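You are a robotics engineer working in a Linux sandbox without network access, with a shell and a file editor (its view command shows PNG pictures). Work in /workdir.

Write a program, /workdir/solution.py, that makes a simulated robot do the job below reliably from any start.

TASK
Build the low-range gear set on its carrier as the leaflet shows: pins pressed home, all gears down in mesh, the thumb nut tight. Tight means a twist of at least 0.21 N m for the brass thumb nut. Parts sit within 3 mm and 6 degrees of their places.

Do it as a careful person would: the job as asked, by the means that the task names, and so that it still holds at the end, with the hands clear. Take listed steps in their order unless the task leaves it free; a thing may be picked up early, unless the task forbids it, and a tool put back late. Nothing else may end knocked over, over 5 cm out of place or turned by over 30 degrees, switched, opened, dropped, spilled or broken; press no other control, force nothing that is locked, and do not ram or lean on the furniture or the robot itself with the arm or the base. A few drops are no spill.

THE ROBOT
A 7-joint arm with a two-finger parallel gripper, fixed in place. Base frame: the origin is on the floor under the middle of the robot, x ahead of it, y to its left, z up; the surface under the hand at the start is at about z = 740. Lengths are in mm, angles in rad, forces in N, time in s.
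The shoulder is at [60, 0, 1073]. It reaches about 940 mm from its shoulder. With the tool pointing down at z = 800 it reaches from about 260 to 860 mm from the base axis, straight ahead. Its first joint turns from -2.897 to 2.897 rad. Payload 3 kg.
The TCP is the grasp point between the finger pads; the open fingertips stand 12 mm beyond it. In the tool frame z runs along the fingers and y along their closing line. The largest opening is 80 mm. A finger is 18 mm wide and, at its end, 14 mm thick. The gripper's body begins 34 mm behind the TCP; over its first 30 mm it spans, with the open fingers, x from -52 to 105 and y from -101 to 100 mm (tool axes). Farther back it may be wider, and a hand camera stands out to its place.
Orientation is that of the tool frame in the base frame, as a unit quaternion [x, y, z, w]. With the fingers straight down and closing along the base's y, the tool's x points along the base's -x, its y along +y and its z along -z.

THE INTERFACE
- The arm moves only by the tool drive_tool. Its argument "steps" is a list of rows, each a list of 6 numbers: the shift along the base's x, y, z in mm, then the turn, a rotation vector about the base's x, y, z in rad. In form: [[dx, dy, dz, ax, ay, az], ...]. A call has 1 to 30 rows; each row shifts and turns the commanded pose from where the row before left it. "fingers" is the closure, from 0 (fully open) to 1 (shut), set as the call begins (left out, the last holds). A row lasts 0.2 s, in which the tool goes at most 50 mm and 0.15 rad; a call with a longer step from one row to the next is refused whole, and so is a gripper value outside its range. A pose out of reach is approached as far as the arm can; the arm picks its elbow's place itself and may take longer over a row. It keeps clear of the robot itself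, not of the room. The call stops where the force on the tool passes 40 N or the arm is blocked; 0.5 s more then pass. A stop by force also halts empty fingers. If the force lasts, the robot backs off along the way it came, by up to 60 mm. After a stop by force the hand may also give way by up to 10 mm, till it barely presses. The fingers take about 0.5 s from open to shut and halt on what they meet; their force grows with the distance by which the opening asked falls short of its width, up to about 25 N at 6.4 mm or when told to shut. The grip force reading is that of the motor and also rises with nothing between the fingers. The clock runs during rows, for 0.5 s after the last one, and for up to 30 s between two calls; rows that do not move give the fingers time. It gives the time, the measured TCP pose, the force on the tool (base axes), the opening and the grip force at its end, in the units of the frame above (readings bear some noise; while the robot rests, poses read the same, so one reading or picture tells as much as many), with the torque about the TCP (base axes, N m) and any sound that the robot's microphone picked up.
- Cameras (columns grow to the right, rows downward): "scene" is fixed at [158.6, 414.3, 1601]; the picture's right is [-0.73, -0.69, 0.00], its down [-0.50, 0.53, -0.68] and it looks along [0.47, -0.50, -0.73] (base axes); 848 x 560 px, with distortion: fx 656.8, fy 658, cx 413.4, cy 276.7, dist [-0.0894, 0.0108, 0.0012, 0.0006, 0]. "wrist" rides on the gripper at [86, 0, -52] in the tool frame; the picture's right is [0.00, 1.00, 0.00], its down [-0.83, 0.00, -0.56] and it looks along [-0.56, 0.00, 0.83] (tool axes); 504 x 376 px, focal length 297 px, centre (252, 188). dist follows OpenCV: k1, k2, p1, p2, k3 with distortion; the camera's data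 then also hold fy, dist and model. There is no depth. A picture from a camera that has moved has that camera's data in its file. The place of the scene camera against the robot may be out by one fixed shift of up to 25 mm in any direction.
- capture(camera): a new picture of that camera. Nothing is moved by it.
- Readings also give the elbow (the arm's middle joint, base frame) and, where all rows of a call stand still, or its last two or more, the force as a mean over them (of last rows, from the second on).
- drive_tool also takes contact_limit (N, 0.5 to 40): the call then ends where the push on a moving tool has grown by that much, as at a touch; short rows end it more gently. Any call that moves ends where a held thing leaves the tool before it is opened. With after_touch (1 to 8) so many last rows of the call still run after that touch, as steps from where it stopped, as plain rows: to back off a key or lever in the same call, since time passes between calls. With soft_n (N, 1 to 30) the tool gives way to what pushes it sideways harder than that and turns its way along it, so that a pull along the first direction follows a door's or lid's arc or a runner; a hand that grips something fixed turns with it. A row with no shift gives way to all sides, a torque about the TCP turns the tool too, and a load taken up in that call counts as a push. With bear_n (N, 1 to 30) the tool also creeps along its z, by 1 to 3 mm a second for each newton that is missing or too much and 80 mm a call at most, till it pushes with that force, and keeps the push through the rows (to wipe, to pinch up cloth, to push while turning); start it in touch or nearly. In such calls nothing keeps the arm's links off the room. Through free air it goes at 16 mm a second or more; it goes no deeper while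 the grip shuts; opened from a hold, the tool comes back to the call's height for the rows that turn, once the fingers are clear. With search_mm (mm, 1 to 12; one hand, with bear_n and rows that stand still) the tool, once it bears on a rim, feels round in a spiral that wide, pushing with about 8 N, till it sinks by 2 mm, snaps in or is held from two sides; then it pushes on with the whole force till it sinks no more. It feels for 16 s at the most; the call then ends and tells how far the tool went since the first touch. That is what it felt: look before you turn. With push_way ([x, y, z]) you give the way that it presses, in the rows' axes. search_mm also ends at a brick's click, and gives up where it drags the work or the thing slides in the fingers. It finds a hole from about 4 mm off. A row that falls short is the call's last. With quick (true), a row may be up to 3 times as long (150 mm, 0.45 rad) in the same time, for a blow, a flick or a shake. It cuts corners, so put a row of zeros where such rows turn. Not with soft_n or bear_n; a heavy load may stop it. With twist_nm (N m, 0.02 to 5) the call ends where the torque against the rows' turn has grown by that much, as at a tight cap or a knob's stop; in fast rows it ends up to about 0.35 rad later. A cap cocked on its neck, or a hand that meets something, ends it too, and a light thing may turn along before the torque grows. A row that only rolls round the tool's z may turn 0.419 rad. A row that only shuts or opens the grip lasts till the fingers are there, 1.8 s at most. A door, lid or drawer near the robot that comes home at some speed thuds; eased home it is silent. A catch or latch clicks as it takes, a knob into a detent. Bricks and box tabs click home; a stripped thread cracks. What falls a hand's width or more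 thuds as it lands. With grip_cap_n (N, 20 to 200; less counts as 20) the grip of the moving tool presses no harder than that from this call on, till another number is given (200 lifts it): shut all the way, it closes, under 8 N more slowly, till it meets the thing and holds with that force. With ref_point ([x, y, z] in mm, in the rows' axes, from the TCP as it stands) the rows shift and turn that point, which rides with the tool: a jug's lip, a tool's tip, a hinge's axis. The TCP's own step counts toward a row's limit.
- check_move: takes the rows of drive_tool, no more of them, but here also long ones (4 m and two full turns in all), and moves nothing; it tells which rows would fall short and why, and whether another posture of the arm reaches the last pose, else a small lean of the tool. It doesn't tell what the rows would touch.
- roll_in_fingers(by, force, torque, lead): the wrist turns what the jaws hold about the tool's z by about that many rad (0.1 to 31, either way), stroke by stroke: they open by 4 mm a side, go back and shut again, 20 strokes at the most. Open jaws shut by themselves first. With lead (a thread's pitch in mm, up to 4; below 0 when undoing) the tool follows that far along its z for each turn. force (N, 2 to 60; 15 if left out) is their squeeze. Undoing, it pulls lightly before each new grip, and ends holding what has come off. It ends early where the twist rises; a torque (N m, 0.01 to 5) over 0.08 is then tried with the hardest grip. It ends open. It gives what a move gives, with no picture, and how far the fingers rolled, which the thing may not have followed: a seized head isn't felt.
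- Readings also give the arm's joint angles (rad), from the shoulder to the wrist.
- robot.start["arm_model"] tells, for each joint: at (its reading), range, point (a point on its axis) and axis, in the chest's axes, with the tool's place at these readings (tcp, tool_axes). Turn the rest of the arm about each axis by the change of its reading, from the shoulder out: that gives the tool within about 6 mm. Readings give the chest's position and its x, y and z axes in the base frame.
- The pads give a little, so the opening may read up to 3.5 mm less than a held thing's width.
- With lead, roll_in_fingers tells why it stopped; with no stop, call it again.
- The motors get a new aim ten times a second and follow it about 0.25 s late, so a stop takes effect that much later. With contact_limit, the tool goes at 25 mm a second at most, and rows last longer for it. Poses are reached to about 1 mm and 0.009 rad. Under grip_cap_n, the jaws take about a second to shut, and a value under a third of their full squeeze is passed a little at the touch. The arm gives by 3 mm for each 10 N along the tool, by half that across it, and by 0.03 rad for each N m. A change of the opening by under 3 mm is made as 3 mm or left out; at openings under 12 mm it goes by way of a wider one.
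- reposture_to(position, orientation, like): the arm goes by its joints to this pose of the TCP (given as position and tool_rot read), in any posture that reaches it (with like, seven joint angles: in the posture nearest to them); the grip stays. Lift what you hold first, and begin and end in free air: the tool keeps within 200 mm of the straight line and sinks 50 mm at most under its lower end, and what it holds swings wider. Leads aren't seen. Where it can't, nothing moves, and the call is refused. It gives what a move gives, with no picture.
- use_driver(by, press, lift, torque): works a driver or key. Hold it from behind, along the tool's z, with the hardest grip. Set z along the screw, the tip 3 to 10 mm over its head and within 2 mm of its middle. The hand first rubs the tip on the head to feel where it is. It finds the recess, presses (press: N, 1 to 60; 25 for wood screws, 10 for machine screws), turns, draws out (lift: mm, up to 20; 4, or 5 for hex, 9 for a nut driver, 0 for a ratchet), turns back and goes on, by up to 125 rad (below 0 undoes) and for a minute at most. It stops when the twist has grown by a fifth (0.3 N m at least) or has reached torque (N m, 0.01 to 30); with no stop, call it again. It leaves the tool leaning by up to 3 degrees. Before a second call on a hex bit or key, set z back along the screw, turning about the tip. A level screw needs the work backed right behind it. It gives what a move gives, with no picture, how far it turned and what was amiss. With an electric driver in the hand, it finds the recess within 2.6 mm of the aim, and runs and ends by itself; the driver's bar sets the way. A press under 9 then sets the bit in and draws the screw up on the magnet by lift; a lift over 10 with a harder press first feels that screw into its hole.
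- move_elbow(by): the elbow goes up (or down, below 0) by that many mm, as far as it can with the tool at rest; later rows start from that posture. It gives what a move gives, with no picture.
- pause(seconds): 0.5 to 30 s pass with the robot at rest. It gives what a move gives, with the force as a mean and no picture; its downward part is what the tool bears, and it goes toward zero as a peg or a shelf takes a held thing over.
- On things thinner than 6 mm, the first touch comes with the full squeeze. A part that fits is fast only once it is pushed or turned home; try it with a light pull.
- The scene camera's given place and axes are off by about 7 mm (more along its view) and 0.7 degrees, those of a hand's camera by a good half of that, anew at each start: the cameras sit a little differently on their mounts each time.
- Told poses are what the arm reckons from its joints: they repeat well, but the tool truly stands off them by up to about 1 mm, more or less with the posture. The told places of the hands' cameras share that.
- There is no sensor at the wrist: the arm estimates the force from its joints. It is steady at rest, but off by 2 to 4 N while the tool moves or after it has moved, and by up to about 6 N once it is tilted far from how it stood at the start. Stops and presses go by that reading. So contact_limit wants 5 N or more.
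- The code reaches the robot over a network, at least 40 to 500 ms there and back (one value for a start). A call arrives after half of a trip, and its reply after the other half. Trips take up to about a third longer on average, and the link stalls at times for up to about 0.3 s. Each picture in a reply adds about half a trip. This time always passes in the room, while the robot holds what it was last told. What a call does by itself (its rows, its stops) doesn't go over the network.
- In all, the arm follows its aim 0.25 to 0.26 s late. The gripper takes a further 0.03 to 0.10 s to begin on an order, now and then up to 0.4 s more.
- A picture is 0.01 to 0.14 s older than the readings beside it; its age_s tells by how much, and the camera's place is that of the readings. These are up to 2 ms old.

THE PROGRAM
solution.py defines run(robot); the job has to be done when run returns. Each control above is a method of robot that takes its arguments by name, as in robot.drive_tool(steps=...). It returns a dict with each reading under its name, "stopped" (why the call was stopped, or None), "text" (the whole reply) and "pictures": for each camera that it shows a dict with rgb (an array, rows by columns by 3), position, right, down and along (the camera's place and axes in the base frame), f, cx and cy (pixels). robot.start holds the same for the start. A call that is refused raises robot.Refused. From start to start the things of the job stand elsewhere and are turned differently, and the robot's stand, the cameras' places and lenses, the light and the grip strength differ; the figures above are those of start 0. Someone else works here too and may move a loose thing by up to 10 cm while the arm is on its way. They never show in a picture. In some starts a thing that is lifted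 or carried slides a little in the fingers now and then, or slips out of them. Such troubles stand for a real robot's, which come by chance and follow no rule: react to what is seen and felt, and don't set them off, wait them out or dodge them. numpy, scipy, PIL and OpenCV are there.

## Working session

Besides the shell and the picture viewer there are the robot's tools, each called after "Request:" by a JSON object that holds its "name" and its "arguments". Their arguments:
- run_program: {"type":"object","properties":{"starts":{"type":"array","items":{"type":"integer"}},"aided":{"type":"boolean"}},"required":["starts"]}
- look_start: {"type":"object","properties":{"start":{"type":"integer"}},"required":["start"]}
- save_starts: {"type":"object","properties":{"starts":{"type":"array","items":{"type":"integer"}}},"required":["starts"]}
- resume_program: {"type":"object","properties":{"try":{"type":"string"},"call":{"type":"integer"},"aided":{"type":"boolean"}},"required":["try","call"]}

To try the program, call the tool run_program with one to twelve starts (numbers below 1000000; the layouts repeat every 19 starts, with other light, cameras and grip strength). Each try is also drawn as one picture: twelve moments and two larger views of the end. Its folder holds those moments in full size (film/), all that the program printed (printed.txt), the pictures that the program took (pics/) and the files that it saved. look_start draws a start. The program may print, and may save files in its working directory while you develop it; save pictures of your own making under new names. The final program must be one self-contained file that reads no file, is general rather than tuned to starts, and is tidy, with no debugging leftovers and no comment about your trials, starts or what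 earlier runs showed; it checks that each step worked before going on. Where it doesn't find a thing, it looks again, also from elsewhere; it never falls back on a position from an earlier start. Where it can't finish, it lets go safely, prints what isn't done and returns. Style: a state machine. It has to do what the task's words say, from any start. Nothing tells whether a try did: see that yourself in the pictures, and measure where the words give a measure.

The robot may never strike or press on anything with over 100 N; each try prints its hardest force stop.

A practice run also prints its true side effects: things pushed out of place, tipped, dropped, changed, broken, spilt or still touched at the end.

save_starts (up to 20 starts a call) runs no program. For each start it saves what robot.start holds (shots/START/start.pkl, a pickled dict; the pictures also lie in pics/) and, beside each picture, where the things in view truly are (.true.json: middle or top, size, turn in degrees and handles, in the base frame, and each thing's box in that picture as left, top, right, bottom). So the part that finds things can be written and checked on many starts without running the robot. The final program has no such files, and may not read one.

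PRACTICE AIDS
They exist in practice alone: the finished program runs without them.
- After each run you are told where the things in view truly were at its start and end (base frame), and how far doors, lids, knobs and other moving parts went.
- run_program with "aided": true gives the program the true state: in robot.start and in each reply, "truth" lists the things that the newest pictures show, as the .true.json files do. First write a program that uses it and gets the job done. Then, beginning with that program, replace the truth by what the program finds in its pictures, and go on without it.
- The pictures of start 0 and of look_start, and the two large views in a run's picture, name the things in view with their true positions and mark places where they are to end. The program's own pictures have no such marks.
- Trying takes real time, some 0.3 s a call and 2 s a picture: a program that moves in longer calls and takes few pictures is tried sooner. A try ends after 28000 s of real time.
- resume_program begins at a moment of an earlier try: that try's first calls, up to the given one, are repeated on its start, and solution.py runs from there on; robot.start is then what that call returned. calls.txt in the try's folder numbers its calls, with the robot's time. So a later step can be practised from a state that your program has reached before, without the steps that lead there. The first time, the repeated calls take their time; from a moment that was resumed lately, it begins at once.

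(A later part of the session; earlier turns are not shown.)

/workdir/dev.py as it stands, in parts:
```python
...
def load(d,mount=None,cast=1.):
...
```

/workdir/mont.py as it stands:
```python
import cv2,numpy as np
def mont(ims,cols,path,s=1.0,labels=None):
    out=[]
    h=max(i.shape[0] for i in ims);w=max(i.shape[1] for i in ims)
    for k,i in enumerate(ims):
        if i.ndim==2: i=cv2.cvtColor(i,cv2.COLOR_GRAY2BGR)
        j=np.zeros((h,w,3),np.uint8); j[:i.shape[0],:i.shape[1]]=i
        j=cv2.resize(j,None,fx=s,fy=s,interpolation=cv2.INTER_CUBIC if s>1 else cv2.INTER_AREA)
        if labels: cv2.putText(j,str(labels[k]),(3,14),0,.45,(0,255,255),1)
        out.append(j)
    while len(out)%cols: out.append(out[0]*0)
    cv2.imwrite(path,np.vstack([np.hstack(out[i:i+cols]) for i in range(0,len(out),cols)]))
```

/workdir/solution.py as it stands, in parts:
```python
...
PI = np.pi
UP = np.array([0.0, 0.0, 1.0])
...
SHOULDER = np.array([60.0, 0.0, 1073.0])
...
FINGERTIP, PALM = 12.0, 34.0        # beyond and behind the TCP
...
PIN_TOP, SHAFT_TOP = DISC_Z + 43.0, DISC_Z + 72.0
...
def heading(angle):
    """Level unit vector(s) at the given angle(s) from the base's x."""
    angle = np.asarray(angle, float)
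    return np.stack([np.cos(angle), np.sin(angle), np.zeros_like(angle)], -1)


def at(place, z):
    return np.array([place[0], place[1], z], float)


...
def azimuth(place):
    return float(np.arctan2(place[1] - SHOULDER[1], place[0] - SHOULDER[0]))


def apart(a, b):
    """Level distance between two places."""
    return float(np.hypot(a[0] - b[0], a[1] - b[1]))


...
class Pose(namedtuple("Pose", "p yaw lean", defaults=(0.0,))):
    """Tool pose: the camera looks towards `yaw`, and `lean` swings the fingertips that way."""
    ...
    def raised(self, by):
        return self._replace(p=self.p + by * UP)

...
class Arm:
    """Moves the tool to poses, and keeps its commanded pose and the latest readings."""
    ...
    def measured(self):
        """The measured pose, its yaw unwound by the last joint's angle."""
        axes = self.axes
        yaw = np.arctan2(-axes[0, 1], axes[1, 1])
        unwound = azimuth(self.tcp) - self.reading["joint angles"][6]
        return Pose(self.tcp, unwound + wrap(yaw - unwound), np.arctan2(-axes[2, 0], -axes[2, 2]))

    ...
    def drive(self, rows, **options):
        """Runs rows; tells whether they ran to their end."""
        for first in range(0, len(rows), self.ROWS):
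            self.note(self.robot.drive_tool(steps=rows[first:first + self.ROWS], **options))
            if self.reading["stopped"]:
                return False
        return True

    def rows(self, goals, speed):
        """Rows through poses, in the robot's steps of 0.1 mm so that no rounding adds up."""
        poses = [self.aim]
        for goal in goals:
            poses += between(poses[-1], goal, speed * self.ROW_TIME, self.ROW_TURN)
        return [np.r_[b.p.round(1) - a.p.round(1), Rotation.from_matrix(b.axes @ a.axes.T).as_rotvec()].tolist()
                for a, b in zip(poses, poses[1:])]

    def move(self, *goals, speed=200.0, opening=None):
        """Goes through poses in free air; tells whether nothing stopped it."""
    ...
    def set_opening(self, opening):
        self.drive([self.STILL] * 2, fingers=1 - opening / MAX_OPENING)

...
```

Request:
{"name": "resume_program", "arguments": {"try": "016_start8", "call": 437, "aided": true}}

```text
start 8: the program ran to its end; ended at 941 s after 70 calls; force stops 0; side effects: none; picture: runs/017_start8/film.png
truly, at the start (base frame, mm): bronze bush middle [440.0, 126.0, 756.0], turned -158.0 degrees; planet gear middle [449.0, 72.0, 750.0], turned -11.0 degrees; bronze bush middle [552.0, -234.0, 756.0], turned -75.0 degrees; planet gear middle [823.0, -142.0, 750.0], turned 9.0 degrees; bronze bush middle [693.0, -238.0, 756.0], turned 10.0 degrees; planet gear middle [625.0, -237.0, 750.0], turned 140.0 degrees; bronze bush middle [776.0, 20.0, 756.0], turned 2.0 degrees; planet gear middle [403.0, -105.0, 750.0], turned -6.0 degrees; thrust bearing middle [778.0, 89.0, 745.0], turned -98.0 degrees; sun gear middle [650.0, 289.0, 750.0], turned -167.0 degrees; ring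 gear middle [497.0, 314.0, 750.0], turned -151.0 degrees; carrier cross middle [556.0, 496.0, 752.0], turned -178.0 degrees; planet pin middle [667.0, -18.0, 770.0], turned -96.0 degrees; planet pin middle [662.0, -62.0, 770.0], turned -96.0 degrees; planet pin middle [658.0, -106.0, 770.0], turned -96.0 degrees; planet pin middle [653.0, -150.0, 770.0], turned -96.0 degrees
truly, at the end (base frame, mm): bronze bush middle [582.0, 148.0, 796.0], turned -79.0 degrees; planet gear middle [582.0, 92.0, 800.0], turned 167.0 degrees; bronze bush middle [638.0, 92.0, 796.0], turned -95.0 degrees; planet gear middle [639.0, 148.0, 800.0], turned 44.0 degrees; bronze bush middle [582.0, 92.0, 796.0], turned -126.0 degrees; planet gear middle [639.0, 92.0, 800.0], turned 101.0 degrees; bronze bush middle [639.0, 148.0, 796.0], turned -91.0 degrees; planet gear middle [581.0, 148.0, 800.0], turned 144.0 degrees; sun gear middle [610.0, 120.0, 800.0], turned -86.0 degrees; ring gear middle [609.0, 121.0, 800.0], turned -96.0 degrees; carrier cross middle [556.0, 496.0, 752.0], turned -178.0 degrees; planet pin middle [638.0, 148.0, 796.0], turned -27.0 degrees; planet pin middle [582.0, 148.0, 796.0], turned 93.0 degrees; planet pin middle [582.0, 92.0, 796.0], turned 152.0 degrees; planet pin middle [638.0, 92.0, 796.0], turned -94.0 degrees; brass thumb nut middle [751.0, 443.0, 748.0], turned -116.0 degrees
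5 835.4] [-8.  -0.9 15.2] ['snap']
   up [639.9  92.5 835.5] [-6.6  0.4  9.6] []
   up [639.3  92.5 835.8] [-5.2 -0.7  3.2] []
   up [639.   92.2 836.6] [-2.9 -0.5 -0.9] ['pop']
   end [639.2  92.1 876.5] [-1.3 -0.1 -1.9] []
B
   over [639.6  92.8 841.1] [-1.3 -2.1 -0.2] []
   press [640.1  92.9 835.5] [-4.4 -2.2 14.2] ['snap']
   up [639.9  92.7 835.7] [-3.9 -1.2  8.8] []
   up [639.9  92.7 835.7] [-3.2 -2.1  4.6] []
   up [639.4  92.8 837.3] [-1.5 -1.1 -0.4] ['pop']
   end [639.2  92.4 877.7] [-0.5 -0.6  1.4] []
B
   over [639.3  91.9 841.2] [-2.4 -0.8 -0.6] []
   press [639.7  91.8 835.6] [-4.9 -1.4 14.9] ['snap']
   up [639.2  91.5 835.8] [-2.7 -1.3  8.9] []
   up [639.2  91.4 835.8] [-2.3 -0.9  3.3] []
   up [639.3  91.8 836.6] [-0.8 -0.3 -1.6] []
   end [638.8  92.1 876.4] [-1.8  0.1 -0.3] []
C
   over [638.9  91.6 840.9] [-1.6 -1.4 -0.6] []
   press [639.   91.6 835.6] [-8.2 -2.  16.9] []
   up [638.9  91.7 836.5] [-1.1 -0.1 -0.3] []
   end [639.7  91.9 877.6] [-2.3 -0.1 -1.1] []
C
   over [639.5  92.2 841.6] [-2.2  0.2 -1.4] []
   press [639.8  92.3 835.7] [-7.6 -1.3 12.6] []
   up [640.8  92.3 837. ] [-1.6  0.  -3.3] []
   end [638.8  92.6 877.6] [-2.2  0.5 -2.6] []
A
   over [639.4  92.1 841.5] [ 0.  -1.5 -0.9] []
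   press [639.2  92.3 835.7] [-7.7 -2.8 16.6] []
   end [639.1  91.8 877.2] [-0.6 -0.1 -1.7] []
A
   over [639.4  91.7 840.1] [ 0.1 -1.1 -1.5] []
   press [639.3  91.7 835.8] [-6.7 -2.9 13.6] []
   end [639.   92.5 877.5] [-0.6 -0.7 -0.8] []
D
   over [639.1  91.9 840.8] [-1.6  1.2  0. ] []
   press [639.3  92.  835.7] [-9.6  0.4 16.9] []
   end [639.5  92.7 877.3] [-0.8 -0.6 -2.1] []
D
   over [639.1  91.8 841.1] [-0.7  0.4 -0.9] []
   press [639.1  91.5 835.8] [-8.9 -0.7 17.2] []
   end [638.9  92.6 877. ] [-1.2  1.4 -1.4] []
E
   over [638.6  92.7 840.9] [ 1.8 -1.3 -0.6] []
   press [638.6  92.7 835.8] [-5.5 -2.3 13.4] []
   end [639.3  91.8 877.3] [-1.7 -1.3 -1.1] []
E
   over [638.8  92.4 840.2] [-2.8 -0.4 -0.5] []
   press [638.4  92.2 836. ] [-7.8 -0.3 10.1] []
   end [638.9  91.9 877.6] [-1.7  1.  -1.3] []
A
   over [639.2  91.7 841. ] [-1.5 -0.9 -1.5] []
   press [639.3  91.8 835.8] [-8.6 -2.3 13.6] []
   end [639.   92.9 877.9] [-1.8 -0.3 -1.8] []
B
   over [639.   92.  840.3] [-1.3 -1.5 -1.6] []
   press [639.   92.  835.8] [-7.2 -2.6 13.7] []
   up [639.   92.  835.8] [-4.5 -2.1  7.3] []
   up [639.   92.  835.8] [-1.5 -1.5  1.3] []
   up [639.7  92.8 837.7] [-0.9 -1.4 -1.2] []
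   end [639.3  93.1 877.3] [ 0.2  0.8 -1. ] []
```

```bash
cd /workdir && cat > t20.py <<'EOF'
from dev import *
for d in sorted(glob.glob('runs/01[16]_*')):
    L=pickle.load(open(d+'/log.pkl','rb')); R=[]
    for i,(n,t,kw,r) in enumerate(L):
        if kw.get('contact_limit')==32 and not r.get('heard') and not r['stopped']:
            F=np.array(r['contact_force']); p=r['position']; a=azimuth(p)
            R.append([F@heading(a),F@heading(a+PI/2),F[2]])
    if R: print(d,len(R),'r=%.0f'%apart(p,SHOULDER),np.mean(R,0),np.std(R,0))
EOF
python3 t20.py
cat > exp3.py <<'EOF'

np.set_printoptions(precision=1, suppress=True, linewidth=200)
def run(robot):
    arm = Arm(robot)
    yaw = arm.aim.yaw
    def st(): 
        h = list(arm.heard); arm.heard.clear(); return h
    p = Pose(at([639.0, 92.2], PIN_TOP + FINGERTIP), yaw)
    out = heading(azimuth(p.p)); popped = True
    for slant in [0, .2, .4, -.2] * 5:
        k = 0
        while not popped and k < 3:
            arm.move(p.raised(3), opening=20); arm.move(p.raised(-7)); arm.set_opening(0)
            arm.move(p.raised(-5), speed=10); arm.set_opening(20); arm.move(p.raised(6)); popped = 'pop' in st(); k += 1
        a = p._replace(p=p.p + 5 * (UP + slant * out)); b = p._replace(p=p.p - 7 * (UP + slant * out))
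        arm.move(a, opening=0, speed=50); arm.drive([arm.STILL] * 2); x0 = arm.tcp
        arm.drive(arm.rows([b], 8), contact_limit=32); arm.aim = b; x1, F, h1 = arm.tcp, np.array(arm.reading['contact_force']), st()
        if arm.reading['stopped']: arm.aim = arm.measured()
        arm.move(a, speed=50); h2 = st()
        print(slant, k, x0, x1, F, h1, h2); popped = 'pop' in h2 or 'snap' not in h1
EOF
cat src/*.py exp3.py > solution.py
```

```text
runs/016_start1 7 r=589 [-6.13 -0.03 15.91] [0.76 1.02 0.72]
runs/016_start8 17 r=532 [-8.61  0.22 17.07] [1.4  1.26 1.74]
runs/016_start9 10 r=536 [-7.27 -0.54 19.92] [1.24 0.78 1.7 ]
```

Request:
{"name": "resume_program", "arguments": {"try": "016_start8", "call": 437, "aided": true}}

```text
start 8: the program ran to its end; ended at 981 s after 110 calls; force stops 0; side effects: none; picture: runs/018_start8/film.png
truly, at the start (base frame, mm): bronze bush middle [440.0, 126.0, 756.0], turned -158.0 degrees; planet gear middle [449.0, 72.0, 750.0], turned -11.0 degrees; bronze bush middle [552.0, -234.0, 756.0], turned -75.0 degrees; planet gear middle [823.0, -142.0, 750.0], turned 9.0 degrees; bronze bush middle [693.0, -238.0, 756.0], turned 10.0 degrees; planet gear middle [625.0, -237.0, 750.0], turned 140.0 degrees; bronze bush middle [776.0, 20.0, 756.0], turned 2.0 degrees; planet gear middle [403.0, -105.0, 750.0], turned -6.0 degrees; thrust bearing middle [778.0, 89.0, 745.0], turned -98.0 degrees; sun gear middle [650.0, 289.0, 750.0], turned -167.0 degrees; ring gear middle [497.0, 314.0, 750.0], turned -151.0 degrees; carrier cross middle [556.0, 496.0, 752.0], turned -178.0 degrees; planet pin middle [667.0, -18.0, 770.0], turned -96.0 degrees; planet pin middle [662.0, -62.0, 770.0],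 turned -96.0 degrees; planet pin middle [658.0, -106.0, 770.0], turned -96.0 degrees; planet pin middle [653.0, -150.0, 770.0], turned -96.0 degrees
truly, at the end (base frame, mm): bronze bush middle [582.0, 148.0, 796.0], turned -79.0 degrees; planet gear middle [582.0, 92.0, 800.0], turned 166.0 degrees; planet gear middle [639.0, 148.0, 800.0], turned 43.0 degrees; bronze bush middle [582.0, 92.0, 796.0], turned -126.0 degrees; planet gear middle [639.0, 92.0, 800.0], turned 100.0 degrees; bronze bush middle [639.0, 148.0, 796.0], turned -92.0 degrees; planet gear middle [581.0, 148.0, 800.0], turned 143.0 degrees; sun gear middle [610.0, 120.0, 800.0], turned -86.0 degrees; ring gear middle [609.0, 121.0, 800.0], turned -96.0 degrees; carrier cross middle [556.0, 496.0, 752.0], turned -178.0 degrees; planet pin middle [638.0, 148.0, 796.0], turned -27.0 degrees; planet pin middle [582.0, 148.0, 796.0], turned 93.0 degrees; planet pin middle [582.0, 92.0, 796.0], turned 152.0 degrees; pin holder middle [661.0, -81.0, 750.0], turned -96.0 degrees; leaflet middle [924.0, 122.0, 873.0], turned -89.0 degrees
0 0 [639.6  92.2 840.2] [639.6  92.  835.6] [-5.6 -0.7 13.4] ['snap'] ['pop']
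0.2 0 [639.8  91.8 840.4] [639.8  92.  835.5] [-5.5 -2.4 14.3] ['snap'] ['pop']
0.4 0 [641.2  93.1 839.8] [639.5  92.1 835.7] [-0.2  0.2 11.7] ['snap'] ['pop']
-0.2 0 [637.7  91.9 840.5] [640.7  92.8 835.8] [-7.9 -2.8 14.6] ['snap'] ['pop']
0 0 [638.9  91.6 839.7] [640.   92.6 835.7] [-4.9 -2.3 12.8] ['snap'] ['pop']
0.2 0 [639.8  92.4 840.7] [639.7  92.  835.8] [-2.5 -0.6 13.1] ['snap'] ['pop']
0.4 0 [641.   92.8 840. ] [638.   92.6 835.6] [-2.4  0.1 12.3] ['snap'] ['pop']
-0.2 0 [638.7  92.6 840.1] [640.5  92.3 835.6] [-7.7 -0.4 15. ] ['snap'] ['pop']
0 0 [639.1  92.  840.9] [640.   92.5 835.4] [-5.1 -0.1 13.3] ['snap'] ['pop']
0.2 0 [639.4  92.7 839.8] [639.2  92.3 835.7] [-5.2 -1.  12.2] ['snap'] []
0.4 1 [641.5  92.5 839.7] [638.4  92.3 835.7] [-3.1 -1.2 13.4] ['snap'] []
-0.2 1 [638.   91.6 840.3] [640.2  92.1 835.7] [-6.3 -0.5 15.2] ['snap'] ['pop']
0 0 [639.4  91.5 840.4] [639.7  91.7 835.5] [-5.5  0.1 11.6] ['snap'] ['pop']
0.2 0 [639.9  92.  840.1] [639.   91.7 835.9] [-5.5 -0.8 11.6] ['snap'] ['pop']
0.4 0 [641.   92.1 840.3] [639.3  92.2 835.7] [-0.5  0.2 11.2] ['snap'] ['pop']
-0.2 0 [637.9  91.4 839.7] [640.4  92.3 835.6] [-7.  -0.6 14.8] ['snap'] ['pop']
0 0 [638.8  91.5 840.3] [639.4  91.7 835.6] [-3.7 -0.4 13. ] ['snap'] ['pop']
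0.2 0 [640.2  91.8 840. ] [639.4  91.7 835.6] [-3.5  0.1 13.2] ['snap'] []
0.4 2 [640.6  93.3 839.9] [639.2  92.5 835.6] [-1.8  0.6 14.3] ['snap'] []
-0.2 1 [638.4  92.6 840.4] [640.2  92.1 835.7] [-8.5  0.6 18.1] ['snap'] ['pop']
```

```bash
cd /workdir && cat > exp3.py <<'EOF'

np.set_printoptions(precision=1, suppress=True, linewidth=200)
def run(robot):
    arm = Arm(robot)
    yaw = arm.aim.yaw
    def st(): 
        h = list(arm.heard); arm.heard.clear(); return h
    p = Pose(at([639.0, 92.2], PIN_TOP + FINGERTIP), yaw)
    out = heading(azimuth(p.p)); popped = True
    for slant, speed, depth in [(0, 1.5, 7), (.3, 1.5, 7), (.6, 8, 7), (.3, 8, 10), (.6, 1.5, 6)] * 4:
        k = 0
        while not popped and k < 3:
            arm.move(p.raised(3), opening=20); arm.move(p.raised(-7)); arm.set_opening(0)
            arm.move(p.raised(-5), speed=10); arm.set_opening(20); arm.move(p.raised(6)); popped = 'pop' in st(); k += 1
        a = p._replace(p=p.p + 3 * (UP + slant * out)); b = p._replace(p=p.p - depth * (UP + slant * out))
        arm.move(a, opening=0, speed=30); arm.drive([arm.STILL] * 2); x0 = arm.tcp
        arm.drive(arm.rows([b], speed), contact_limit=36); arm.aim = b; x1, F, h1 = arm.tcp, np.array(arm.reading['contact_force']), st()
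        if arm.reading['stopped']: arm.aim = arm.measured()
        arm.move(a, speed=50); h2 = st()
        print(slant, speed, depth, k, x1, F, h1, h2); popped = 'pop' in h2 or 'snap' not in h1
EOF
cat src/*.py exp3.py > solution.py
```

```text
(no output)
```

Request:
{"name": "resume_program", "arguments": {"try": "016_start8", "call": 437, "aided": true}}

```text
start 8: the program ran to its end; ended at 1093 s after 158 calls; force stops 0; side effects: none; picture: runs/019_start8/film.png
truly, at the start (base frame, mm): bronze bush middle [440.0, 126.0, 756.0], turned -158.0 degrees; planet gear middle [449.0, 72.0, 750.0], turned -11.0 degrees; bronze bush middle [552.0, -234.0, 756.0], turned -75.0 degrees; planet gear middle [823.0, -142.0, 750.0], turned 9.0 degrees; bronze bush middle [693.0, -238.0, 756.0], turned 10.0 degrees; planet gear middle [625.0, -237.0, 750.0], turned 140.0 degrees; bronze bush middle [776.0, 20.0, 756.0], turned 2.0 degrees; planet gear middle [403.0, -105.0, 750.0], turned -6.0 degrees; thrust bearing middle [778.0, 89.0, 745.0], turned -98.0 degrees; sun gear middle [650.0, 289.0, 750.0], turned -167.0 degrees; ring gear middle [497.0, 314.0, 750.0], turned -151.0 degrees; carrier cross middle [556.0, 496.0, 752.0], turned -178.0 degrees; planet pin middle [667.0, -18.0, 770.0], turned -96.0 degrees; planet pin middle [662.0, -62.0, 770.0], turned -96.0 degrees; planet pin middle [658.0, -106.0, 770.0], turned -96.0 degrees; planet pin middle [653.0, -150.0, 770.0], turned -96.0 degrees
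truly, at the end (base frame, mm): bronze bush middle [582.0, 148.0, 796.0], turned -79.0 degrees; planet gear middle [582.0, 92.0, 800.0], turned 166.0 degrees; planet gear middle [639.0, 148.0, 800.0], turned 43.0 degrees; bronze bush middle [582.0, 92.0, 796.0], turned -126.0 degrees; planet gear middle [638.0, 93.0, 800.0], turned 99.0 degrees; bronze bush middle [639.0, 148.0, 796.0], turned -92.0 degrees; planet gear middle [581.0, 148.0, 800.0], turned 143.0 degrees; sun gear middle [610.0, 120.0, 800.0], turned -86.0 degrees; ring gear middle [609.0, 121.0, 800.0], turned -96.0 degrees; carrier cross middle [556.0, 496.0, 752.0], turned -178.0 degrees; planet pin middle [638.0, 148.0, 796.0], turned -27.0 degrees; planet pin middle [582.0, 148.0, 796.0], turned 93.0 degrees; planet pin middle [582.0, 92.0, 796.0], turned 152.0 degrees; pin holder middle [661.0, -81.0, 750.0], turned -96.0 degrees; leaflet middle [924.0, 122.0, 873.0], turned -89.0 degrees
0 1.5 7 0 [639.7  92.  835.5] [-5.  -0.9 14.4] ['snap'] ['pop']
0.3 1.5 7 0 [639.6  92.4 835.5] [-0.7  0.8 11. ] ['snap'] ['pop']
0.6 8 7 0 [638.8  92.9 835.6] [ 2.7  1.8 10.9] ['snap'] ['pop']
0.3 8 10 0 [639.9  92.2 835.6] [-1.1 -0.1 19.2] ['snap'] ['pop']
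0.6 1.5 6 0 [637.9  92.2 835.8] [ 1.2  0.7 10.5] [] []
0 1.5 7 0 [639.5  91.9 835.8] [-6.3 -1.3 14.9] ['snap'] ['pop']
0.3 1.5 7 0 [639.7  91.8 835.7] [-2.3 -1.4 13.6] ['snap'] ['pop']
0.6 8 7 0 [639.2  92.4 835.9] [3.5 0.7 9.4] ['snap'] ['pop']
0.3 8 10 0 [639.2  92.  835.6] [-2.1 -0.2 18. ] ['snap'] ['pop']
0.6 1.5 6 0 [638.5  92.4 835.8] [ 1.7 -0.5 10.1] [] []
0 1.5 7 0 [639.1  92.  835.7] [-7.8 -1.6 17.1] ['snap'] []
0.3 1.5 7 1 [638.9  92.  835.6] [-2.  -0.6 17.2] ['snap'] []
0.6 8 7 3 [639.1  92.2 836.6] [ 2.2 -0.9 15.1] [] []
0.3 8 10 0 [639.2  91.9 835.7] [-0.6 -2.1 19.6] ['snap'] []
0.6 1.5 6 1 [638.4  92.8 836.8] [ 0.7  2.2 13.3] [] []
0 1.5 7 0 [640.   92.3 835.7] [-5.1 -0.7 16.4] ['snap'] ['pop']
0.3 1.5 7 0 [639.2  92.2 835.6] [-2.8 -0.7 17. ] ['snap'] []
0.6 8 7 3 [638.2  92.1 835.8] [ 0.3 -0.7 12.4] ['snap'] []
0.3 8 10 2 [639.1  92.5 835.9] [-3.2 -0.6 20.2] ['snap'] []
0.6 1.5 6 1 [638.9  92.4 836.6] [ 2.1  2.2 13.6] [] []
```

```bash
cd /workdir && cat > exp3.py <<'EOF'

np.set_printoptions(precision=1, suppress=True, linewidth=200)
def run(robot):
    arm = Arm(robot)
    yaw = arm.aim.yaw
    def st(): 
        h = list(arm.heard); arm.heard.clear(); return h
    p = Pose(at([639.0, 92.2], PIN_TOP + FINGERTIP), yaw)
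    out = heading(azimuth(p.p)); popped = True
    for slant, depth, off in [(0, 7, 0), (.3, 9, 0), (.3, 9, 5), (.3, 13, 0), (0, 9, 5)] * 3:
        k = 0
        while not popped and k < 3:
            arm.move(p.raised(3), opening=20); arm.move(p.raised(-7)); arm.set_opening(0)
            arm.move(p.raised(-5), speed=10); arm.set_opening(20); arm.move(p.raised(6)); popped = 'pop' in st(); k += 1
        q = lambda d: p._replace(p=p.p - d * (UP + slant * out) + off * heading(yaw + PI / 2))
        arm.move(q(-3), opening=0, speed=30); arm.drive([arm.STILL] * 2); x0 = arm.tcp
        arm.drive(arm.rows([q(depth)], 8), contact_limit=38); arm.aim = q(depth); x1, F, h1 = arm.tcp, np.array(arm.reading['contact_force']), st()
        if arm.reading['stopped']: arm.aim = arm.measured()
        txt = ''; popped = 'snap' not in h1
        for d in (4, 3, 2, 1, 0, -1, -2, -4):
            b = (arm.tcp, np.array(arm.reading['contact_force']))
            arm.move(q(d), speed=20); h = st()
            if h: txt += f'{h} d{d} {b[0]} {b[1]} > {arm.tcp}'; popped = True
        print(slant, depth, off, k, x1, F, h1, txt)
EOF
cat src/*.py exp3.py > solution.py
```

```text
(no output)
```

Request:
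{"name": "resume_program", "arguments": {"try": "016_start8", "call": 437, "aided": true}}

```text
start 8: the program ran to its end; ended at 1183 s after 309 calls; force stops 0; side effects: gs pin is still touched; picture: runs/020_start8/film.png
truly, at the start (base frame, mm): bronze bush middle [440.0, 126.0, 756.0], turned -158.0 degrees; planet gear middle [449.0, 72.0, 750.0], turned -11.0 degrees; bronze bush middle [552.0, -234.0, 756.0], turned -75.0 degrees; planet gear middle [823.0, -142.0, 750.0], turned 9.0 degrees; bronze bush middle [693.0, -238.0, 756.0], turned 10.0 degrees; planet gear middle [625.0, -237.0, 750.0], turned 140.0 degrees; bronze bush middle [776.0, 20.0, 756.0], turned 2.0 degrees; planet gear middle [403.0, -105.0, 750.0], turned -6.0 degrees; thrust bearing middle [778.0, 89.0, 745.0], turned -98.0 degrees; sun gear middle [650.0, 289.0, 750.0], turned -167.0 degrees; ring gear middle [497.0, 314.0, 750.0], turned -151.0 degrees; carrier cross middle [556.0, 496.0, 752.0], turned -178.0 degrees; planet pin middle [667.0, -18.0, 770.0], turned -96.0 degrees; planet pin middle [662.0, -62.0, 770.0], turned -96.0 degrees; planet pin middle [658.0, -106.0, 770.0], turned -96.0 degrees; planet pin middle [653.0, -150.0, 770.0], turned -96.0 degrees
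truly, at the end (base frame, mm): bronze bush middle [581.0, 148.0, 796.0], turned -79.0 degrees; planet gear middle [582.0, 92.0, 800.0], turned 166.0 degrees; bronze bush middle [639.0, 92.0, 796.0], turned -90.0 degrees; planet gear middle [639.0, 148.0, 800.0], turned 43.0 degrees; bronze bush middle [582.0, 92.0, 796.0], turned -126.0 degrees; planet gear middle [639.0, 92.0, 800.0], turned 100.0 degrees; bronze bush middle [639.0, 148.0, 796.0], turned -92.0 degrees; planet gear middle [581.0, 148.0, 800.0], turned 143.0 degrees; sun gear middle [610.0, 120.0, 800.0], turned -86.0 degrees; ring gear middle [609.0, 121.0, 800.0], turned -96.0 degrees; carrier cross middle [556.0, 496.0, 752.0], turned -178.0 degrees; planet pin middle [638.0, 148.0, 796.0], turned -27.0 degrees; planet pin middle [582.0, 148.0, 796.0], turned 93.0 degrees; planet pin middle [582.0, 92.0, 796.0], turned 152.0 degrees; pin holder middle [661.0, -81.0, 750.0], turned -96.0 degrees; leaflet middle [924.0, 122.0, 873.0], turned -89.0 degrees
0 7 0 0 [639.8  92.  835.6] [-3.4  0.3 12.1] ['snap'] 
0.3 9 0 1 [639.5  92.3 835.8] [ 0.6 -2.4 17.4] ['snap'] 
0.3 9 5 1 [641.9  95.9 835.7] [-0.5  0.4 16. ] ['snap'] 
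0.3 13 0 1 [638.8  92.4 835.8] [-3.4 -1.5 25.2] ['snap'] 
0 9 5 1 [643.6  95.8 835.6] [-9.7 -2.9 21.6] ['snap'] 
0 7 0 1 [639.6  92.2 835.8] [-4.5 -2.2 14.7] ['snap'] 
0.3 9 0 1 [639.   92.3 835.8] [-1.6 -1.3 18.1] ['snap'] 
0.3 9 5 3 [642.9  96.2 836. ] [-0.8 -0.5 19.7] ['snap'] 
0.3 13 0 3 [638.9  92.3 835.7] [-2.3  0.3 26.2] ['snap'] 
0 9 5 3 [643.6  95.9 835.9] [-7.  -0.6 18. ] ['snap'] 
0 7 0 2 [640.3  92.9 835.6] [-4.2 -1.2 13.6] ['snap'] 
0.3 9 0 1 [639.5  92.6 835.6] [-3.4 -1.4 15. ] ['snap'] 
0.3 9 5 1 [642.8  95.6 835.5] [-3.1  0.3 17.9] ['snap'] 
0.3 13 0 2 [639.1  92.5 835.5] [-2.2  0.  25.4] ['snap'] 
0 9 5 3 [643.2  95.8 835.5] [-11.   -1.1  22.7] ['snap']
```

```bash
cd /workdir && cat > exp3.py <<'EOF'

np.set_printoptions(precision=1, suppress=True, linewidth=200)
def run(robot):
    arm = Arm(robot)
    yaw = arm.aim.yaw
    def st(): 
        h = list(arm.heard); arm.heard.clear(); return h
    p = Pose(at([639.0, 92.2], PIN_TOP + FINGERTIP), yaw)
    out = heading(azimuth(p.p)); popped = True
    for slant, depth, mode in [(.25, 9, 'fast'), (.25, 9, 'dwell'), (.25, 9, 'slow2'), (.25, 9, 'slow1')] * 5:
        k = 0
        while not popped and k < 4:
            arm.move(p.raised(3), opening=20); arm.move(p.raised(-7)); arm.set_opening(0)
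            arm.move(p.raised(-4.5), speed=10); arm.set_opening(20); arm.move(p.raised(6)); popped = 'pop' in st(); k += 1
        q = lambda d: p._replace(p=p.p - d * (UP + slant * out))
        arm.move(q(-3), opening=0, speed=30); arm.drive([arm.STILL] * 2); x0 = arm.tcp
        arm.drive(arm.rows([q(depth)], 8), contact_limit=38); arm.aim = q(depth); x1, F, h1 = arm.tcp, np.array(arm.reading['contact_force']), st()
        if arm.reading['stopped']: arm.aim = arm.measured()
        if mode == 'dwell': arm.drive([arm.STILL] * 30)
        arm.move(q(-2), speed=dict(slow2=2, slow1=1).get(mode, 50)); arm.move(q(-5)); h2 = st()
        print(mode, k, x1, F, h1, h2); popped = 'pop' in h2 or 'snap' not in h1
EOF
cat src/*.py exp3.py > solution.py
```

```text
(no output)
```

Request:
{"name": "resume_program", "arguments": {"try": "016_start8", "call": 437, "aided": true}}

```text
start 8: the program ran to its end; ended at 1194 s after 212 calls; force stops 1, the hardest at 40 N; side effects: none; picture: runs/021_start8/film.png
truly, at the start (base frame, mm): bronze bush middle [440.0, 126.0, 756.0], turned -158.0 degrees; planet gear middle [449.0, 72.0, 750.0], turned -11.0 degrees; bronze bush middle [552.0, -234.0, 756.0], turned -75.0 degrees; planet gear middle [823.0, -142.0, 750.0], turned 9.0 degrees; bronze bush middle [693.0, -238.0, 756.0], turned 10.0 degrees; planet gear middle [625.0, -237.0, 750.0], turned 140.0 degrees; bronze bush middle [776.0, 20.0, 756.0], turned 2.0 degrees; planet gear middle [403.0, -105.0, 750.0], turned -6.0 degrees; thrust bearing middle [778.0, 89.0, 745.0], turned -98.0 degrees; sun gear middle [650.0, 289.0, 750.0], turned -167.0 degrees; ring gear middle [497.0, 314.0, 750.0], turned -151.0 degrees; carrier cross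 middle [556.0, 496.0, 752.0], turned -178.0 degrees; planet pin middle [667.0, -18.0, 770.0], turned -96.0 degrees; planet pin middle [662.0, -62.0, 770.0], turned -96.0 degrees; planet pin middle [658.0, -106.0, 770.0], turned -96.0 degrees; planet pin middle [653.0, -150.0, 770.0], turned -96.0 degrees
truly, at the end (base frame, mm): bronze bush middle [581.0, 148.0, 796.0], turned -79.0 degrees; planet gear middle [582.0, 92.0, 800.0], turned 166.0 degrees; planet gear middle [639.0, 148.0, 800.0], turned 43.0 degrees; bronze bush middle [582.0, 92.0, 796.0], turned -126.0 degrees; planet gear middle [639.0, 92.0, 800.0], turned 100.0 degrees; bronze bush middle [639.0, 148.0, 796.0], turned -92.0 degrees; planet gear middle [581.0, 148.0, 800.0], turned 143.0 degrees; sun gear middle [610.0, 120.0, 800.0], turned -86.0 degrees; ring gear middle [609.0, 121.0, 800.0], turned -96.0 degrees; carrier cross middle [556.0, 496.0, 752.0], turned -178.0 degrees; planet pin middle [638.0, 148.0, 796.0], turned -27.0 degrees; planet pin middle [582.0, 148.0, 796.0], turned 93.0 degrees; planet pin middle [582.0, 92.0, 796.0], turned 152.0 degrees; pin holder middle [661.0, -81.0, 750.0], turned -96.0 degrees; leaflet middle [924.0, 122.0, 873.0], turned -89.0 degrees
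fast 0 [639.4  91.6 835.5] [-2.3 -0.1 16.1] ['snap'] ['pop']
dwell 0 [639.7  92.2 835.8] [-1.4  0.3 16.7] ['snap'] ['pop']
slow2 0 [639.   92.1 835.5] [-0.5  0.1 17.9] ['snap'] ['pop']
slow1 0 [638.4  91.6 835.7] [-1.4 -0.1 18.9] ['snap'] ['pop']
fast 0 [639.2  92.4 835.7] [-3.5  1.1 17. ] ['snap'] ['pop']
dwell 0 [639.3  92.7 835.7] [-4.5  1.4 17.2] ['snap'] ['pop']
slow2 0 [638.7  92.1 835.5] [-1.6  1.1 15.9] ['snap'] ['pop']
slow1 0 [639.   92.4 835.8] [-3.  -0.7 18. ] ['snap'] ['pop']
fast 0 [638.9  92.3 835.6] [-2.8 -0.9 17. ] ['snap'] []
dwell 2 [639.6  92.2 835.8] [-3.9 -0.4 18.5] ['snap'] []
slow2 2 [639.1  92.4 835.9] [-0.4  0.4  1. ] ['snap'] []
slow1 1 [639.7  92.4 835.6] [-1.6  2.4 18.5] ['snap'] []
fast 1 [638.6  91.8 835.8] [-2.7 -0.1 20.6] ['snap'] []
dwell 2 [639.1  92.5 835.9] [-2.8  1.  17. ] ['snap'] []
slow2 1 [639.5  92.  835.9] [-1.6 -1.1 19.1] ['snap'] []
slow1 3 [639.1  92.4 835.8] [-2.2 -0.3 18.2] ['snap'] []
fast 1 [638.9  92.4 836. ] [-8.  -1.4 17.6] ['snap'] []
dwell 2 [638.8  91.8 835.8] [-3.  -0.3 19.8] ['snap'] ['pop']
slow2 0 [638.3  92.2 835.7] [-3.3 -1.6 20.3] ['snap'] []
slow1 2 [639.2  92.3 835.8] [-5.9 -3.7 20.5] ['snap'] []
```

```bash
cd /workdir && cat > exp3.py <<'EOF'

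np.set_printoptions(precision=1, suppress=True, linewidth=200)
def run(robot):
    arm = Arm(robot)
    yaw = arm.aim.yaw
    def st(): 
        h = ''.join(x[0] for x in arm.heard); arm.heard.clear(); return h
    p = Pose(at([639.0, 92.2], PIN_TOP + FINGERTIP), yaw)
    out = heading(azimuth(p.p)); S = dict(popped=True)
    def upd(h):
        if h: S['popped'] = h[-1] == 'p'
        return h or '-'
    def press(slant, depth=9):
        q = lambda d: p._replace(p=p.p - d * (UP + slant * out))
        arm.move(q(-3), opening=0, speed=30)
        arm.drive([arm.STILL] * 2 + arm.rows([q(depth)], 8), contact_limit=38); arm.aim = q(depth)
        if arm.reading['stopped']: arm.aim = arm.measured()
        arm.move(q(-5), speed=50); return upd(st())
    def grip(depth, lift):
        arm.move(p.raised(3), p.raised(3), p.raised(-depth), opening=20); arm.set_opening(0); w = arm.opening
        if lift: arm.move(p.raised(lift - depth), speed=10)
        arm.set_opening(20); arm.move(p.raised(6)); return upd(st()) + '%.0f' % w
    def wiggle():
        arm.move(p.raised(3), opening=0)
        arm.move(p.raised(-1.2), *[p._replace(p=p.p - 1.2 * UP + (3 - a / 4.5) * heading(a)) for a in np.arange(0, 13, .8)], p.raised(3), speed=10); return upd(st())
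    for mode in 'abcd' * 4:
        t = []
        while not S['popped'] and len(t) < 8:
            t.append(grip(7, 3.5))
            if S['popped']: t.append(press(-0.3))
        t.append('|'); t.append({'a': lambda: grip(7, 2.5), 'b': lambda: grip(2, 0), 'c': lambda: grip(7, 0), 'd': wiggle}[mode]())
        print(mode, *t, press(.25))
EOF
cat src/*.py exp3.py > solution.py
```

```text
(no output)
```

Request:
{"name": "resume_program", "arguments": {"try": "016_start8", "call": 437, "aided": true}}

```text
start 8: the program ran to its end; ended at 1084 s after 166 calls; force stops 2, the hardest at 40 N; side effects: none; picture: runs/022_start8/film.png
truly, at the start (base frame, mm): bronze bush middle [440.0, 126.0, 756.0], turned -158.0 degrees; planet gear middle [449.0, 72.0, 750.0], turned -11.0 degrees; bronze bush middle [552.0, -234.0, 756.0], turned -75.0 degrees; planet gear middle [823.0, -142.0, 750.0], turned 9.0 degrees; bronze bush middle [693.0, -238.0, 756.0], turned 10.0 degrees; planet gear middle [625.0, -237.0, 750.0], turned 140.0 degrees; bronze bush middle [776.0, 20.0, 756.0], turned 2.0 degrees; planet gear middle [403.0, -105.0, 750.0], turned -6.0 degrees; thrust bearing middle [778.0, 89.0, 745.0], turned -98.0 degrees; sun gear middle [650.0, 289.0, 750.0], turned -167.0 degrees; ring gear middle [497.0, 314.0, 750.0], turned -151.0 degrees; carrier cross middle [556.0, 496.0, 752.0], turned -178.0 degrees; planet pin middle [667.0, -18.0, 770.0], turned -96.0 degrees; planet pin middle [662.0, -62.0, 770.0], turned -96.0 degrees; planet pin middle [658.0, -106.0, 770.0], turned -96.0 degrees; planet pin middle [653.0, -150.0, 770.0], turned -96.0 degrees
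truly, at the end (base frame, mm): bronze bush middle [581.0, 148.0, 796.0], turned -79.0 degrees; planet gear middle [582.0, 91.0, 800.0], turned 167.0 degrees; planet gear middle [639.0, 148.0, 800.0], turned 43.0 degrees; bronze bush middle [582.0, 92.0, 796.0], turned -126.0 degrees; planet gear middle [639.0, 93.0, 800.0], turned 101.0 degrees; bronze bush middle [639.0, 148.0, 796.0], turned -92.0 degrees; planet gear middle [581.0, 148.0, 800.0], turned 143.0 degrees; sun gear middle [610.0, 120.0, 800.0], turned -86.0 degrees; ring gear middle [610.0, 121.0, 800.0], turned -96.0 degrees; carrier cross middle [556.0, 496.0, 752.0], turned -178.0 degrees; planet pin middle [638.0, 148.0, 796.0], turned -27.0 degrees; planet pin middle [582.0, 148.0, 796.0], turned 93.0 degrees; planet pin middle [582.0, 92.0, 796.0], turned 152.0 degrees; pin holder middle [661.0, -81.0, 750.0], turned -96.0 degrees; leaflet middle [924.0, 122.0, 873.0], turned -89.0 degrees
a | sp9 sp
b | -8 sp
c | sp9 sp
d | - sp
a | s9 -
b p9 sp | -9 sp
c | -9 sp
d | - sp
a | s9 -
b p9 sp | s0 -
c p9 sp | -9 sp
d | - s
a p9 sp | -9 s
b p9 - | -9 sp
c | -9 s
d -9 -9 p9 - | - sp
```

```bash
cd /workdir && cat > t20.py <<'EOF'
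from dev import *
for d in sorted(glob.glob('runs/00[7-9]_*')+glob.glob('runs/01[0-6]_*')):
    try: L=pickle.load(open(d+'/log.pkl','rb'))
    except: continue
    s=''
    for i,(n,t,kw,r) in enumerate(L):
        h=str(r.get('heard') or '')
        if 'snap' in h or 'pop' in h: s+=' '+t[:3]+':'+''.join(x[0] for x in re.findall('snap|pop',h))
    print(d,s)
EOF
python3 t20.py
python3 - <<'EOF'
s=open('/workdir/exp3.py').read()
s=s[:s.index("    for mode in")]
s=s.replace("def press(slant, depth=9):","def press(slant, depth=9, side=0, off=0, speed=8):").replace("(UP + slant * out))\n        arm.move(q(-3)","(UP + slant * out + side * np.cross(UP, out)) + off * heading(yaw + PI / 2))\n        arm.move(q(-3)").replace("[q(depth)], 8)","[q(depth)], speed)")
s+='''    for kw in [dict(side=.4), dict(off=6), dict(side=-.4), dict(depth=13), dict(off=-6), dict(speed=20)] * 4:
        t = []
        while not S['popped'] and len(t) < 8:
            t.append(grip(7, 4))
            if S['popped']: t.append(press(-0.3))
        print(kw, *t, '|', press(.25, **kw))
'''
open('/workdir/exp3.py','w').write(s)
EOF
cat src/*.py exp3.py > solution.py
```

```text
runs/007_start1 
runs/007_start10 
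runs/007_start12 
runs/007_start13 
runs/007_start16 
runs/007_start18 
runs/007_start3 
runs/007_start5 
runs/007_start7 
runs/007_start9 
runs/008_start0 
runs/009_start0  fit:s fit:p
runs/009_start2  fit:s fit:p
runs/011_start1  pre:s pre:s pre:s pre:s fit:p pre:s fit:p pre:s fit:p pre:s fit:p pre:s fit:p pre:s fit:p pre:s
runs/011_start11  pre:s pre:s pre:s pre:s fit:p pre:s fit:p pre:s fit:p pre:s fit:p pre:s fit:p pre:s
runs/011_start14  pre:s pre:s pre:s pre:s fit:p pre:s fit:p pre:s fit:p pre:s fit:p pre:s fit:p pre:s
runs/011_start15  pre:s pre:s pre:s pre:s fit:p pre:s fit:p pre:s fit:p pre:s fit:p pre:s fit:p pre:s
runs/011_start4  pre:s pre:s pre:s pre:s fit:p pre:s fit:p pre:s fit:p pre:s fit:p pre:p
runs/011_start6  pre:s pre:s pre:s pre:s fit:p pre:s fit:p pre:s fit:p pre:s fit:p pre:s fit:p pre:s fit:p pre:s fit:pp pre:s
runs/011_start8  pre:s pre:s pre:s pre:s fit:p pre:s fit:p pre:s fit:p pre:s fit:p pre:s fit:p pre:s fit:p pre:s
runs/011_start9  pre:s pre:s pre:s fit:p pre:s fit:p pre:s fit:p pre:s
runs/012_start14  pre:s pre:s pre:s pre:s fit:p pre:s fit:p pre:s fit:p pre:s fit:p pre:s fit:ppp fit:p pre:s pre:s pre:s pre:s
runs/012_start4  pre:s pre:s fit:s pre:s fit:p pre:s fit:p pre:s fit:p pre:s fit:p pre:s
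runs/013_start0 
runs/014_start2 
runs/016_start1  pre:s pre:s pre:s fit:s fit:p pre:s fit:p pre:s fit:p pre:s fit:p pre:s fit:p pre:s
runs/016_start8  pre:s pre:p pre:s pre:s pre:s pre:s fit:p pre:s fit:p pre:s fit:p pre:s fit:p pre:s fit:p pre:s fit:pp pre:s pre:s pre:p pre:s pre:p pre:s pre:p pre:s pre:p
runs/016_start9  pre:s pre:s pre:s fit:s fit:p pre:s fit:p pre:s fit:p pre:s fit:p pre:s fit:p pre:s fit:p pre:s fit:p pre:s
```

Request:
{"name": "resume_program", "arguments": {"try": "016_start8", "call": 437, "aided": true}}

```text
start 8: the program ran to its end; ended at 1081 s after 164 calls; force stops 2, the hardest at 40 N; side effects: none; picture: runs/023_start8/film.png
truly, at the start (base frame, mm): bronze bush middle [440.0, 126.0, 756.0], turned -158.0 degrees; planet gear middle [449.0, 72.0, 750.0], turned -11.0 degrees; bronze bush middle [552.0, -234.0, 756.0], turned -75.0 degrees; planet gear middle [823.0, -142.0, 750.0], turned 9.0 degrees; bronze bush middle [693.0, -238.0, 756.0], turned 10.0 degrees; planet gear middle [625.0, -237.0, 750.0], turned 140.0 degrees; bronze bush middle [776.0, 20.0, 756.0], turned 2.0 degrees; planet gear middle [403.0, -105.0, 750.0], turned -6.0 degrees; thrust bearing middle [778.0, 89.0, 745.0], turned -98.0 degrees; sun gear middle [650.0, 289.0, 750.0], turned -167.0 degrees; ring gear middle [497.0, 314.0, 750.0], turned -151.0 degrees; carrier cross middle [556.0, 496.0, 752.0], turned -178.0 degrees; planet pin middle [667.0, -18.0, 770.0], turned -96.0 degrees; planet pin middle [662.0, -62.0, 770.0], turned -96.0 degrees; planet pin middle [658.0, -106.0, 770.0], turned -96.0 degrees; planet pin middle [653.0, -150.0, 770.0], turned -96.0 degrees
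truly, at the end (base frame, mm): bronze bush middle [581.0, 148.0, 796.0], turned -79.0 degrees; planet gear middle [582.0, 92.0, 800.0], turned 167.0 degrees; planet gear middle [639.0, 148.0, 800.0], turned 43.0 degrees; bronze bush middle [582.0, 92.0, 796.0], turned -126.0 degrees; planet gear middle [639.0, 93.0, 800.0], turned 101.0 degrees; bronze bush middle [639.0, 148.0, 796.0], turned -92.0 degrees; planet gear middle [581.0, 148.0, 800.0], turned 143.0 degrees; sun gear middle [610.0, 120.0, 800.0], turned -86.0 degrees; ring gear middle [610.0, 121.0, 800.0], turned -96.0 degrees; carrier cross middle [556.0, 496.0, 752.0], turned -178.0 degrees; planet pin middle [638.0, 148.0, 796.0], turned -27.0 degrees; planet pin middle [582.0, 148.0, 796.0], turned 93.0 degrees; planet pin middle [582.0, 92.0, 796.0], turned 152.0 degrees; pin holder middle [661.0, -81.0, 750.0], turned -96.0 degrees; leaflet middle [924.0, 122.0, 873.0], turned -89.0 degrees
{'side': 0.4} | sp
{'off': 6} | sp
{'side': -0.4} | sp
{'depth': 13} | sp
{'off': -6} | sp
{'speed': 20} | s
{'side': 0.4} p9 sp | sp
{'off': 6} | sp
{'side': -0.4} | sp
{'depth': 13} | s
{'off': -6} p9 - | sp
{'speed': 20} | s
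{'side': 0.4} p9 sp | sp
{'off': 6} | s
{'side': -0.4} -9 p9 s p9 s -9 p9 sp | sp
{'depth': 13} | sp
{'off': -6} | sp
{'speed': 20} | s
{'side': 0.4} -9 ps9 p9 sp | s
{'off': 6} p9 - | sp
{'side': -0.4} | sp
{'depth': 13} | sp
{'off': -6} | s
{'speed': 20} p9 sp | sp
```

```bash
cd /workdir && python3 - <<'EOF'
s=open('/workdir/exp3.py').read()
s=s[:s.index("    for kw in")]
s=s.replace("if arm.reading['stopped']: arm.aim = arm.measured()\n        arm.move(q(-5), speed=50); return upd(st())","f = '!' * bool(arm.reading['stopped']) + '%.0f' % arm.reading['contact_force'][2]\n        if arm.reading['stopped']: arm.aim = arm.measured()\n        arm.move(q(-5), speed=50); return upd(st()) + f")
s+='''    for kw in [dict(speed=20), dict(speed=25, depth=12), dict(depth=16)] * 6:
        t = []
        while not S['popped'] and len(t) < 8:
            t.append(grip(7, 4))
            if S['popped']: t.append(press(-0.3))
        print(kw, *t, '|', press(.25, **kw))
'''
open('/workdir/exp3.py','w').write(s)
EOF
cat src/*.py exp3.py > solution.py
```

```text
(no output)
```

Request:
{"name": "resume_program", "arguments": {"try": "016_start8", "call": 437, "aided": true}}

```text
start 8: the program ran to its end; ended at 946 s after 70 calls; force stops 0; side effects: none; picture: runs/024_start8/film.png
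truly, at the start (base frame, mm): bronze bush middle [440.0, 126.0, 756.0], turned -158.0 degrees; planet gear middle [449.0, 72.0, 750.0], turned -11.0 degrees; bronze bush middle [552.0, -234.0, 756.0], turned -75.0 degrees; planet gear middle [823.0, -142.0, 750.0], turned 9.0 degrees; bronze bush middle [693.0, -238.0, 756.0], turned 10.0 degrees; planet gear middle [625.0, -237.0, 750.0], turned 140.0 degrees; bronze bush middle [776.0, 20.0, 756.0], turned 2.0 degrees; planet gear middle [403.0, -105.0, 750.0], turned -6.0 degrees; thrust bearing middle [778.0, 89.0, 745.0], turned -98.0 degrees; sun gear middle [650.0, 289.0, 750.0], turned -167.0 degrees; ring gear middle [497.0, 314.0, 750.0], turned -151.0 degrees; carrier cross middle [556.0, 496.0, 752.0], turned -178.0 degrees; planet pin middle [667.0, -18.0, 770.0], turned -96.0 degrees; planet pin middle [662.0, -62.0, 770.0], turned -96.0 degrees; planet pin middle [658.0, -106.0, 770.0], turned -96.0 degrees; planet pin middle [653.0, -150.0, 770.0], turned -96.0 degrees
truly, at the end (base frame, mm): bronze bush middle [582.0, 148.0, 796.0], turned -79.0 degrees; planet gear middle [582.0, 91.0, 800.0], turned 168.0 degrees; planet gear middle [639.0, 147.0, 800.0], turned 44.0 degrees; bronze bush middle [582.0, 92.0, 796.0], turned -126.0 degrees; planet gear middle [639.0, 92.0, 800.0], turned 101.0 degrees; bronze bush middle [639.0, 148.0, 796.0], turned -91.0 degrees; planet gear middle [581.0, 148.0, 800.0], turned 144.0 degrees; sun gear middle [610.0, 120.0, 800.0], turned -86.0 degrees; ring gear middle [610.0, 120.0, 800.0], turned -96.0 degrees; carrier cross middle [556.0, 496.0, 752.0], turned -178.0 degrees; planet pin middle [639.0, 148.0, 796.0], turned -27.0 degrees; planet pin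 middle [582.0, 148.0, 796.0], turned 93.0 degrees; planet pin middle [582.0, 92.0, 796.0], turned 152.0 degrees; pin holder middle [661.0, -81.0, 750.0], turned -96.0 degrees; leaflet middle [924.0, 122.0, 873.0], turned -89.0 degrees
{'speed': 20} | sp16
{'speed': 25, 'depth': 12} | sp23
{'depth': 16} | sp29
{'speed': 20} | sp17
{'speed': 25, 'depth': 12} | s25
{'depth': 16} p9 sp21 | sp32
{'speed': 20} | sp19
{'speed': 25, 'depth': 12} | sp22
{'depth': 16} | s30
{'speed': 20} p9 sp22 | -18
{'speed': 25, 'depth': 12} | -23
{'depth': 16} | -31
{'speed': 20} | -16
{'speed': 25, 'depth': 12} | -24
{'depth': 16} | -32
{'speed': 20} | -18
{'speed': 25, 'depth': 12} | -25
{'depth': 16} | p29
```

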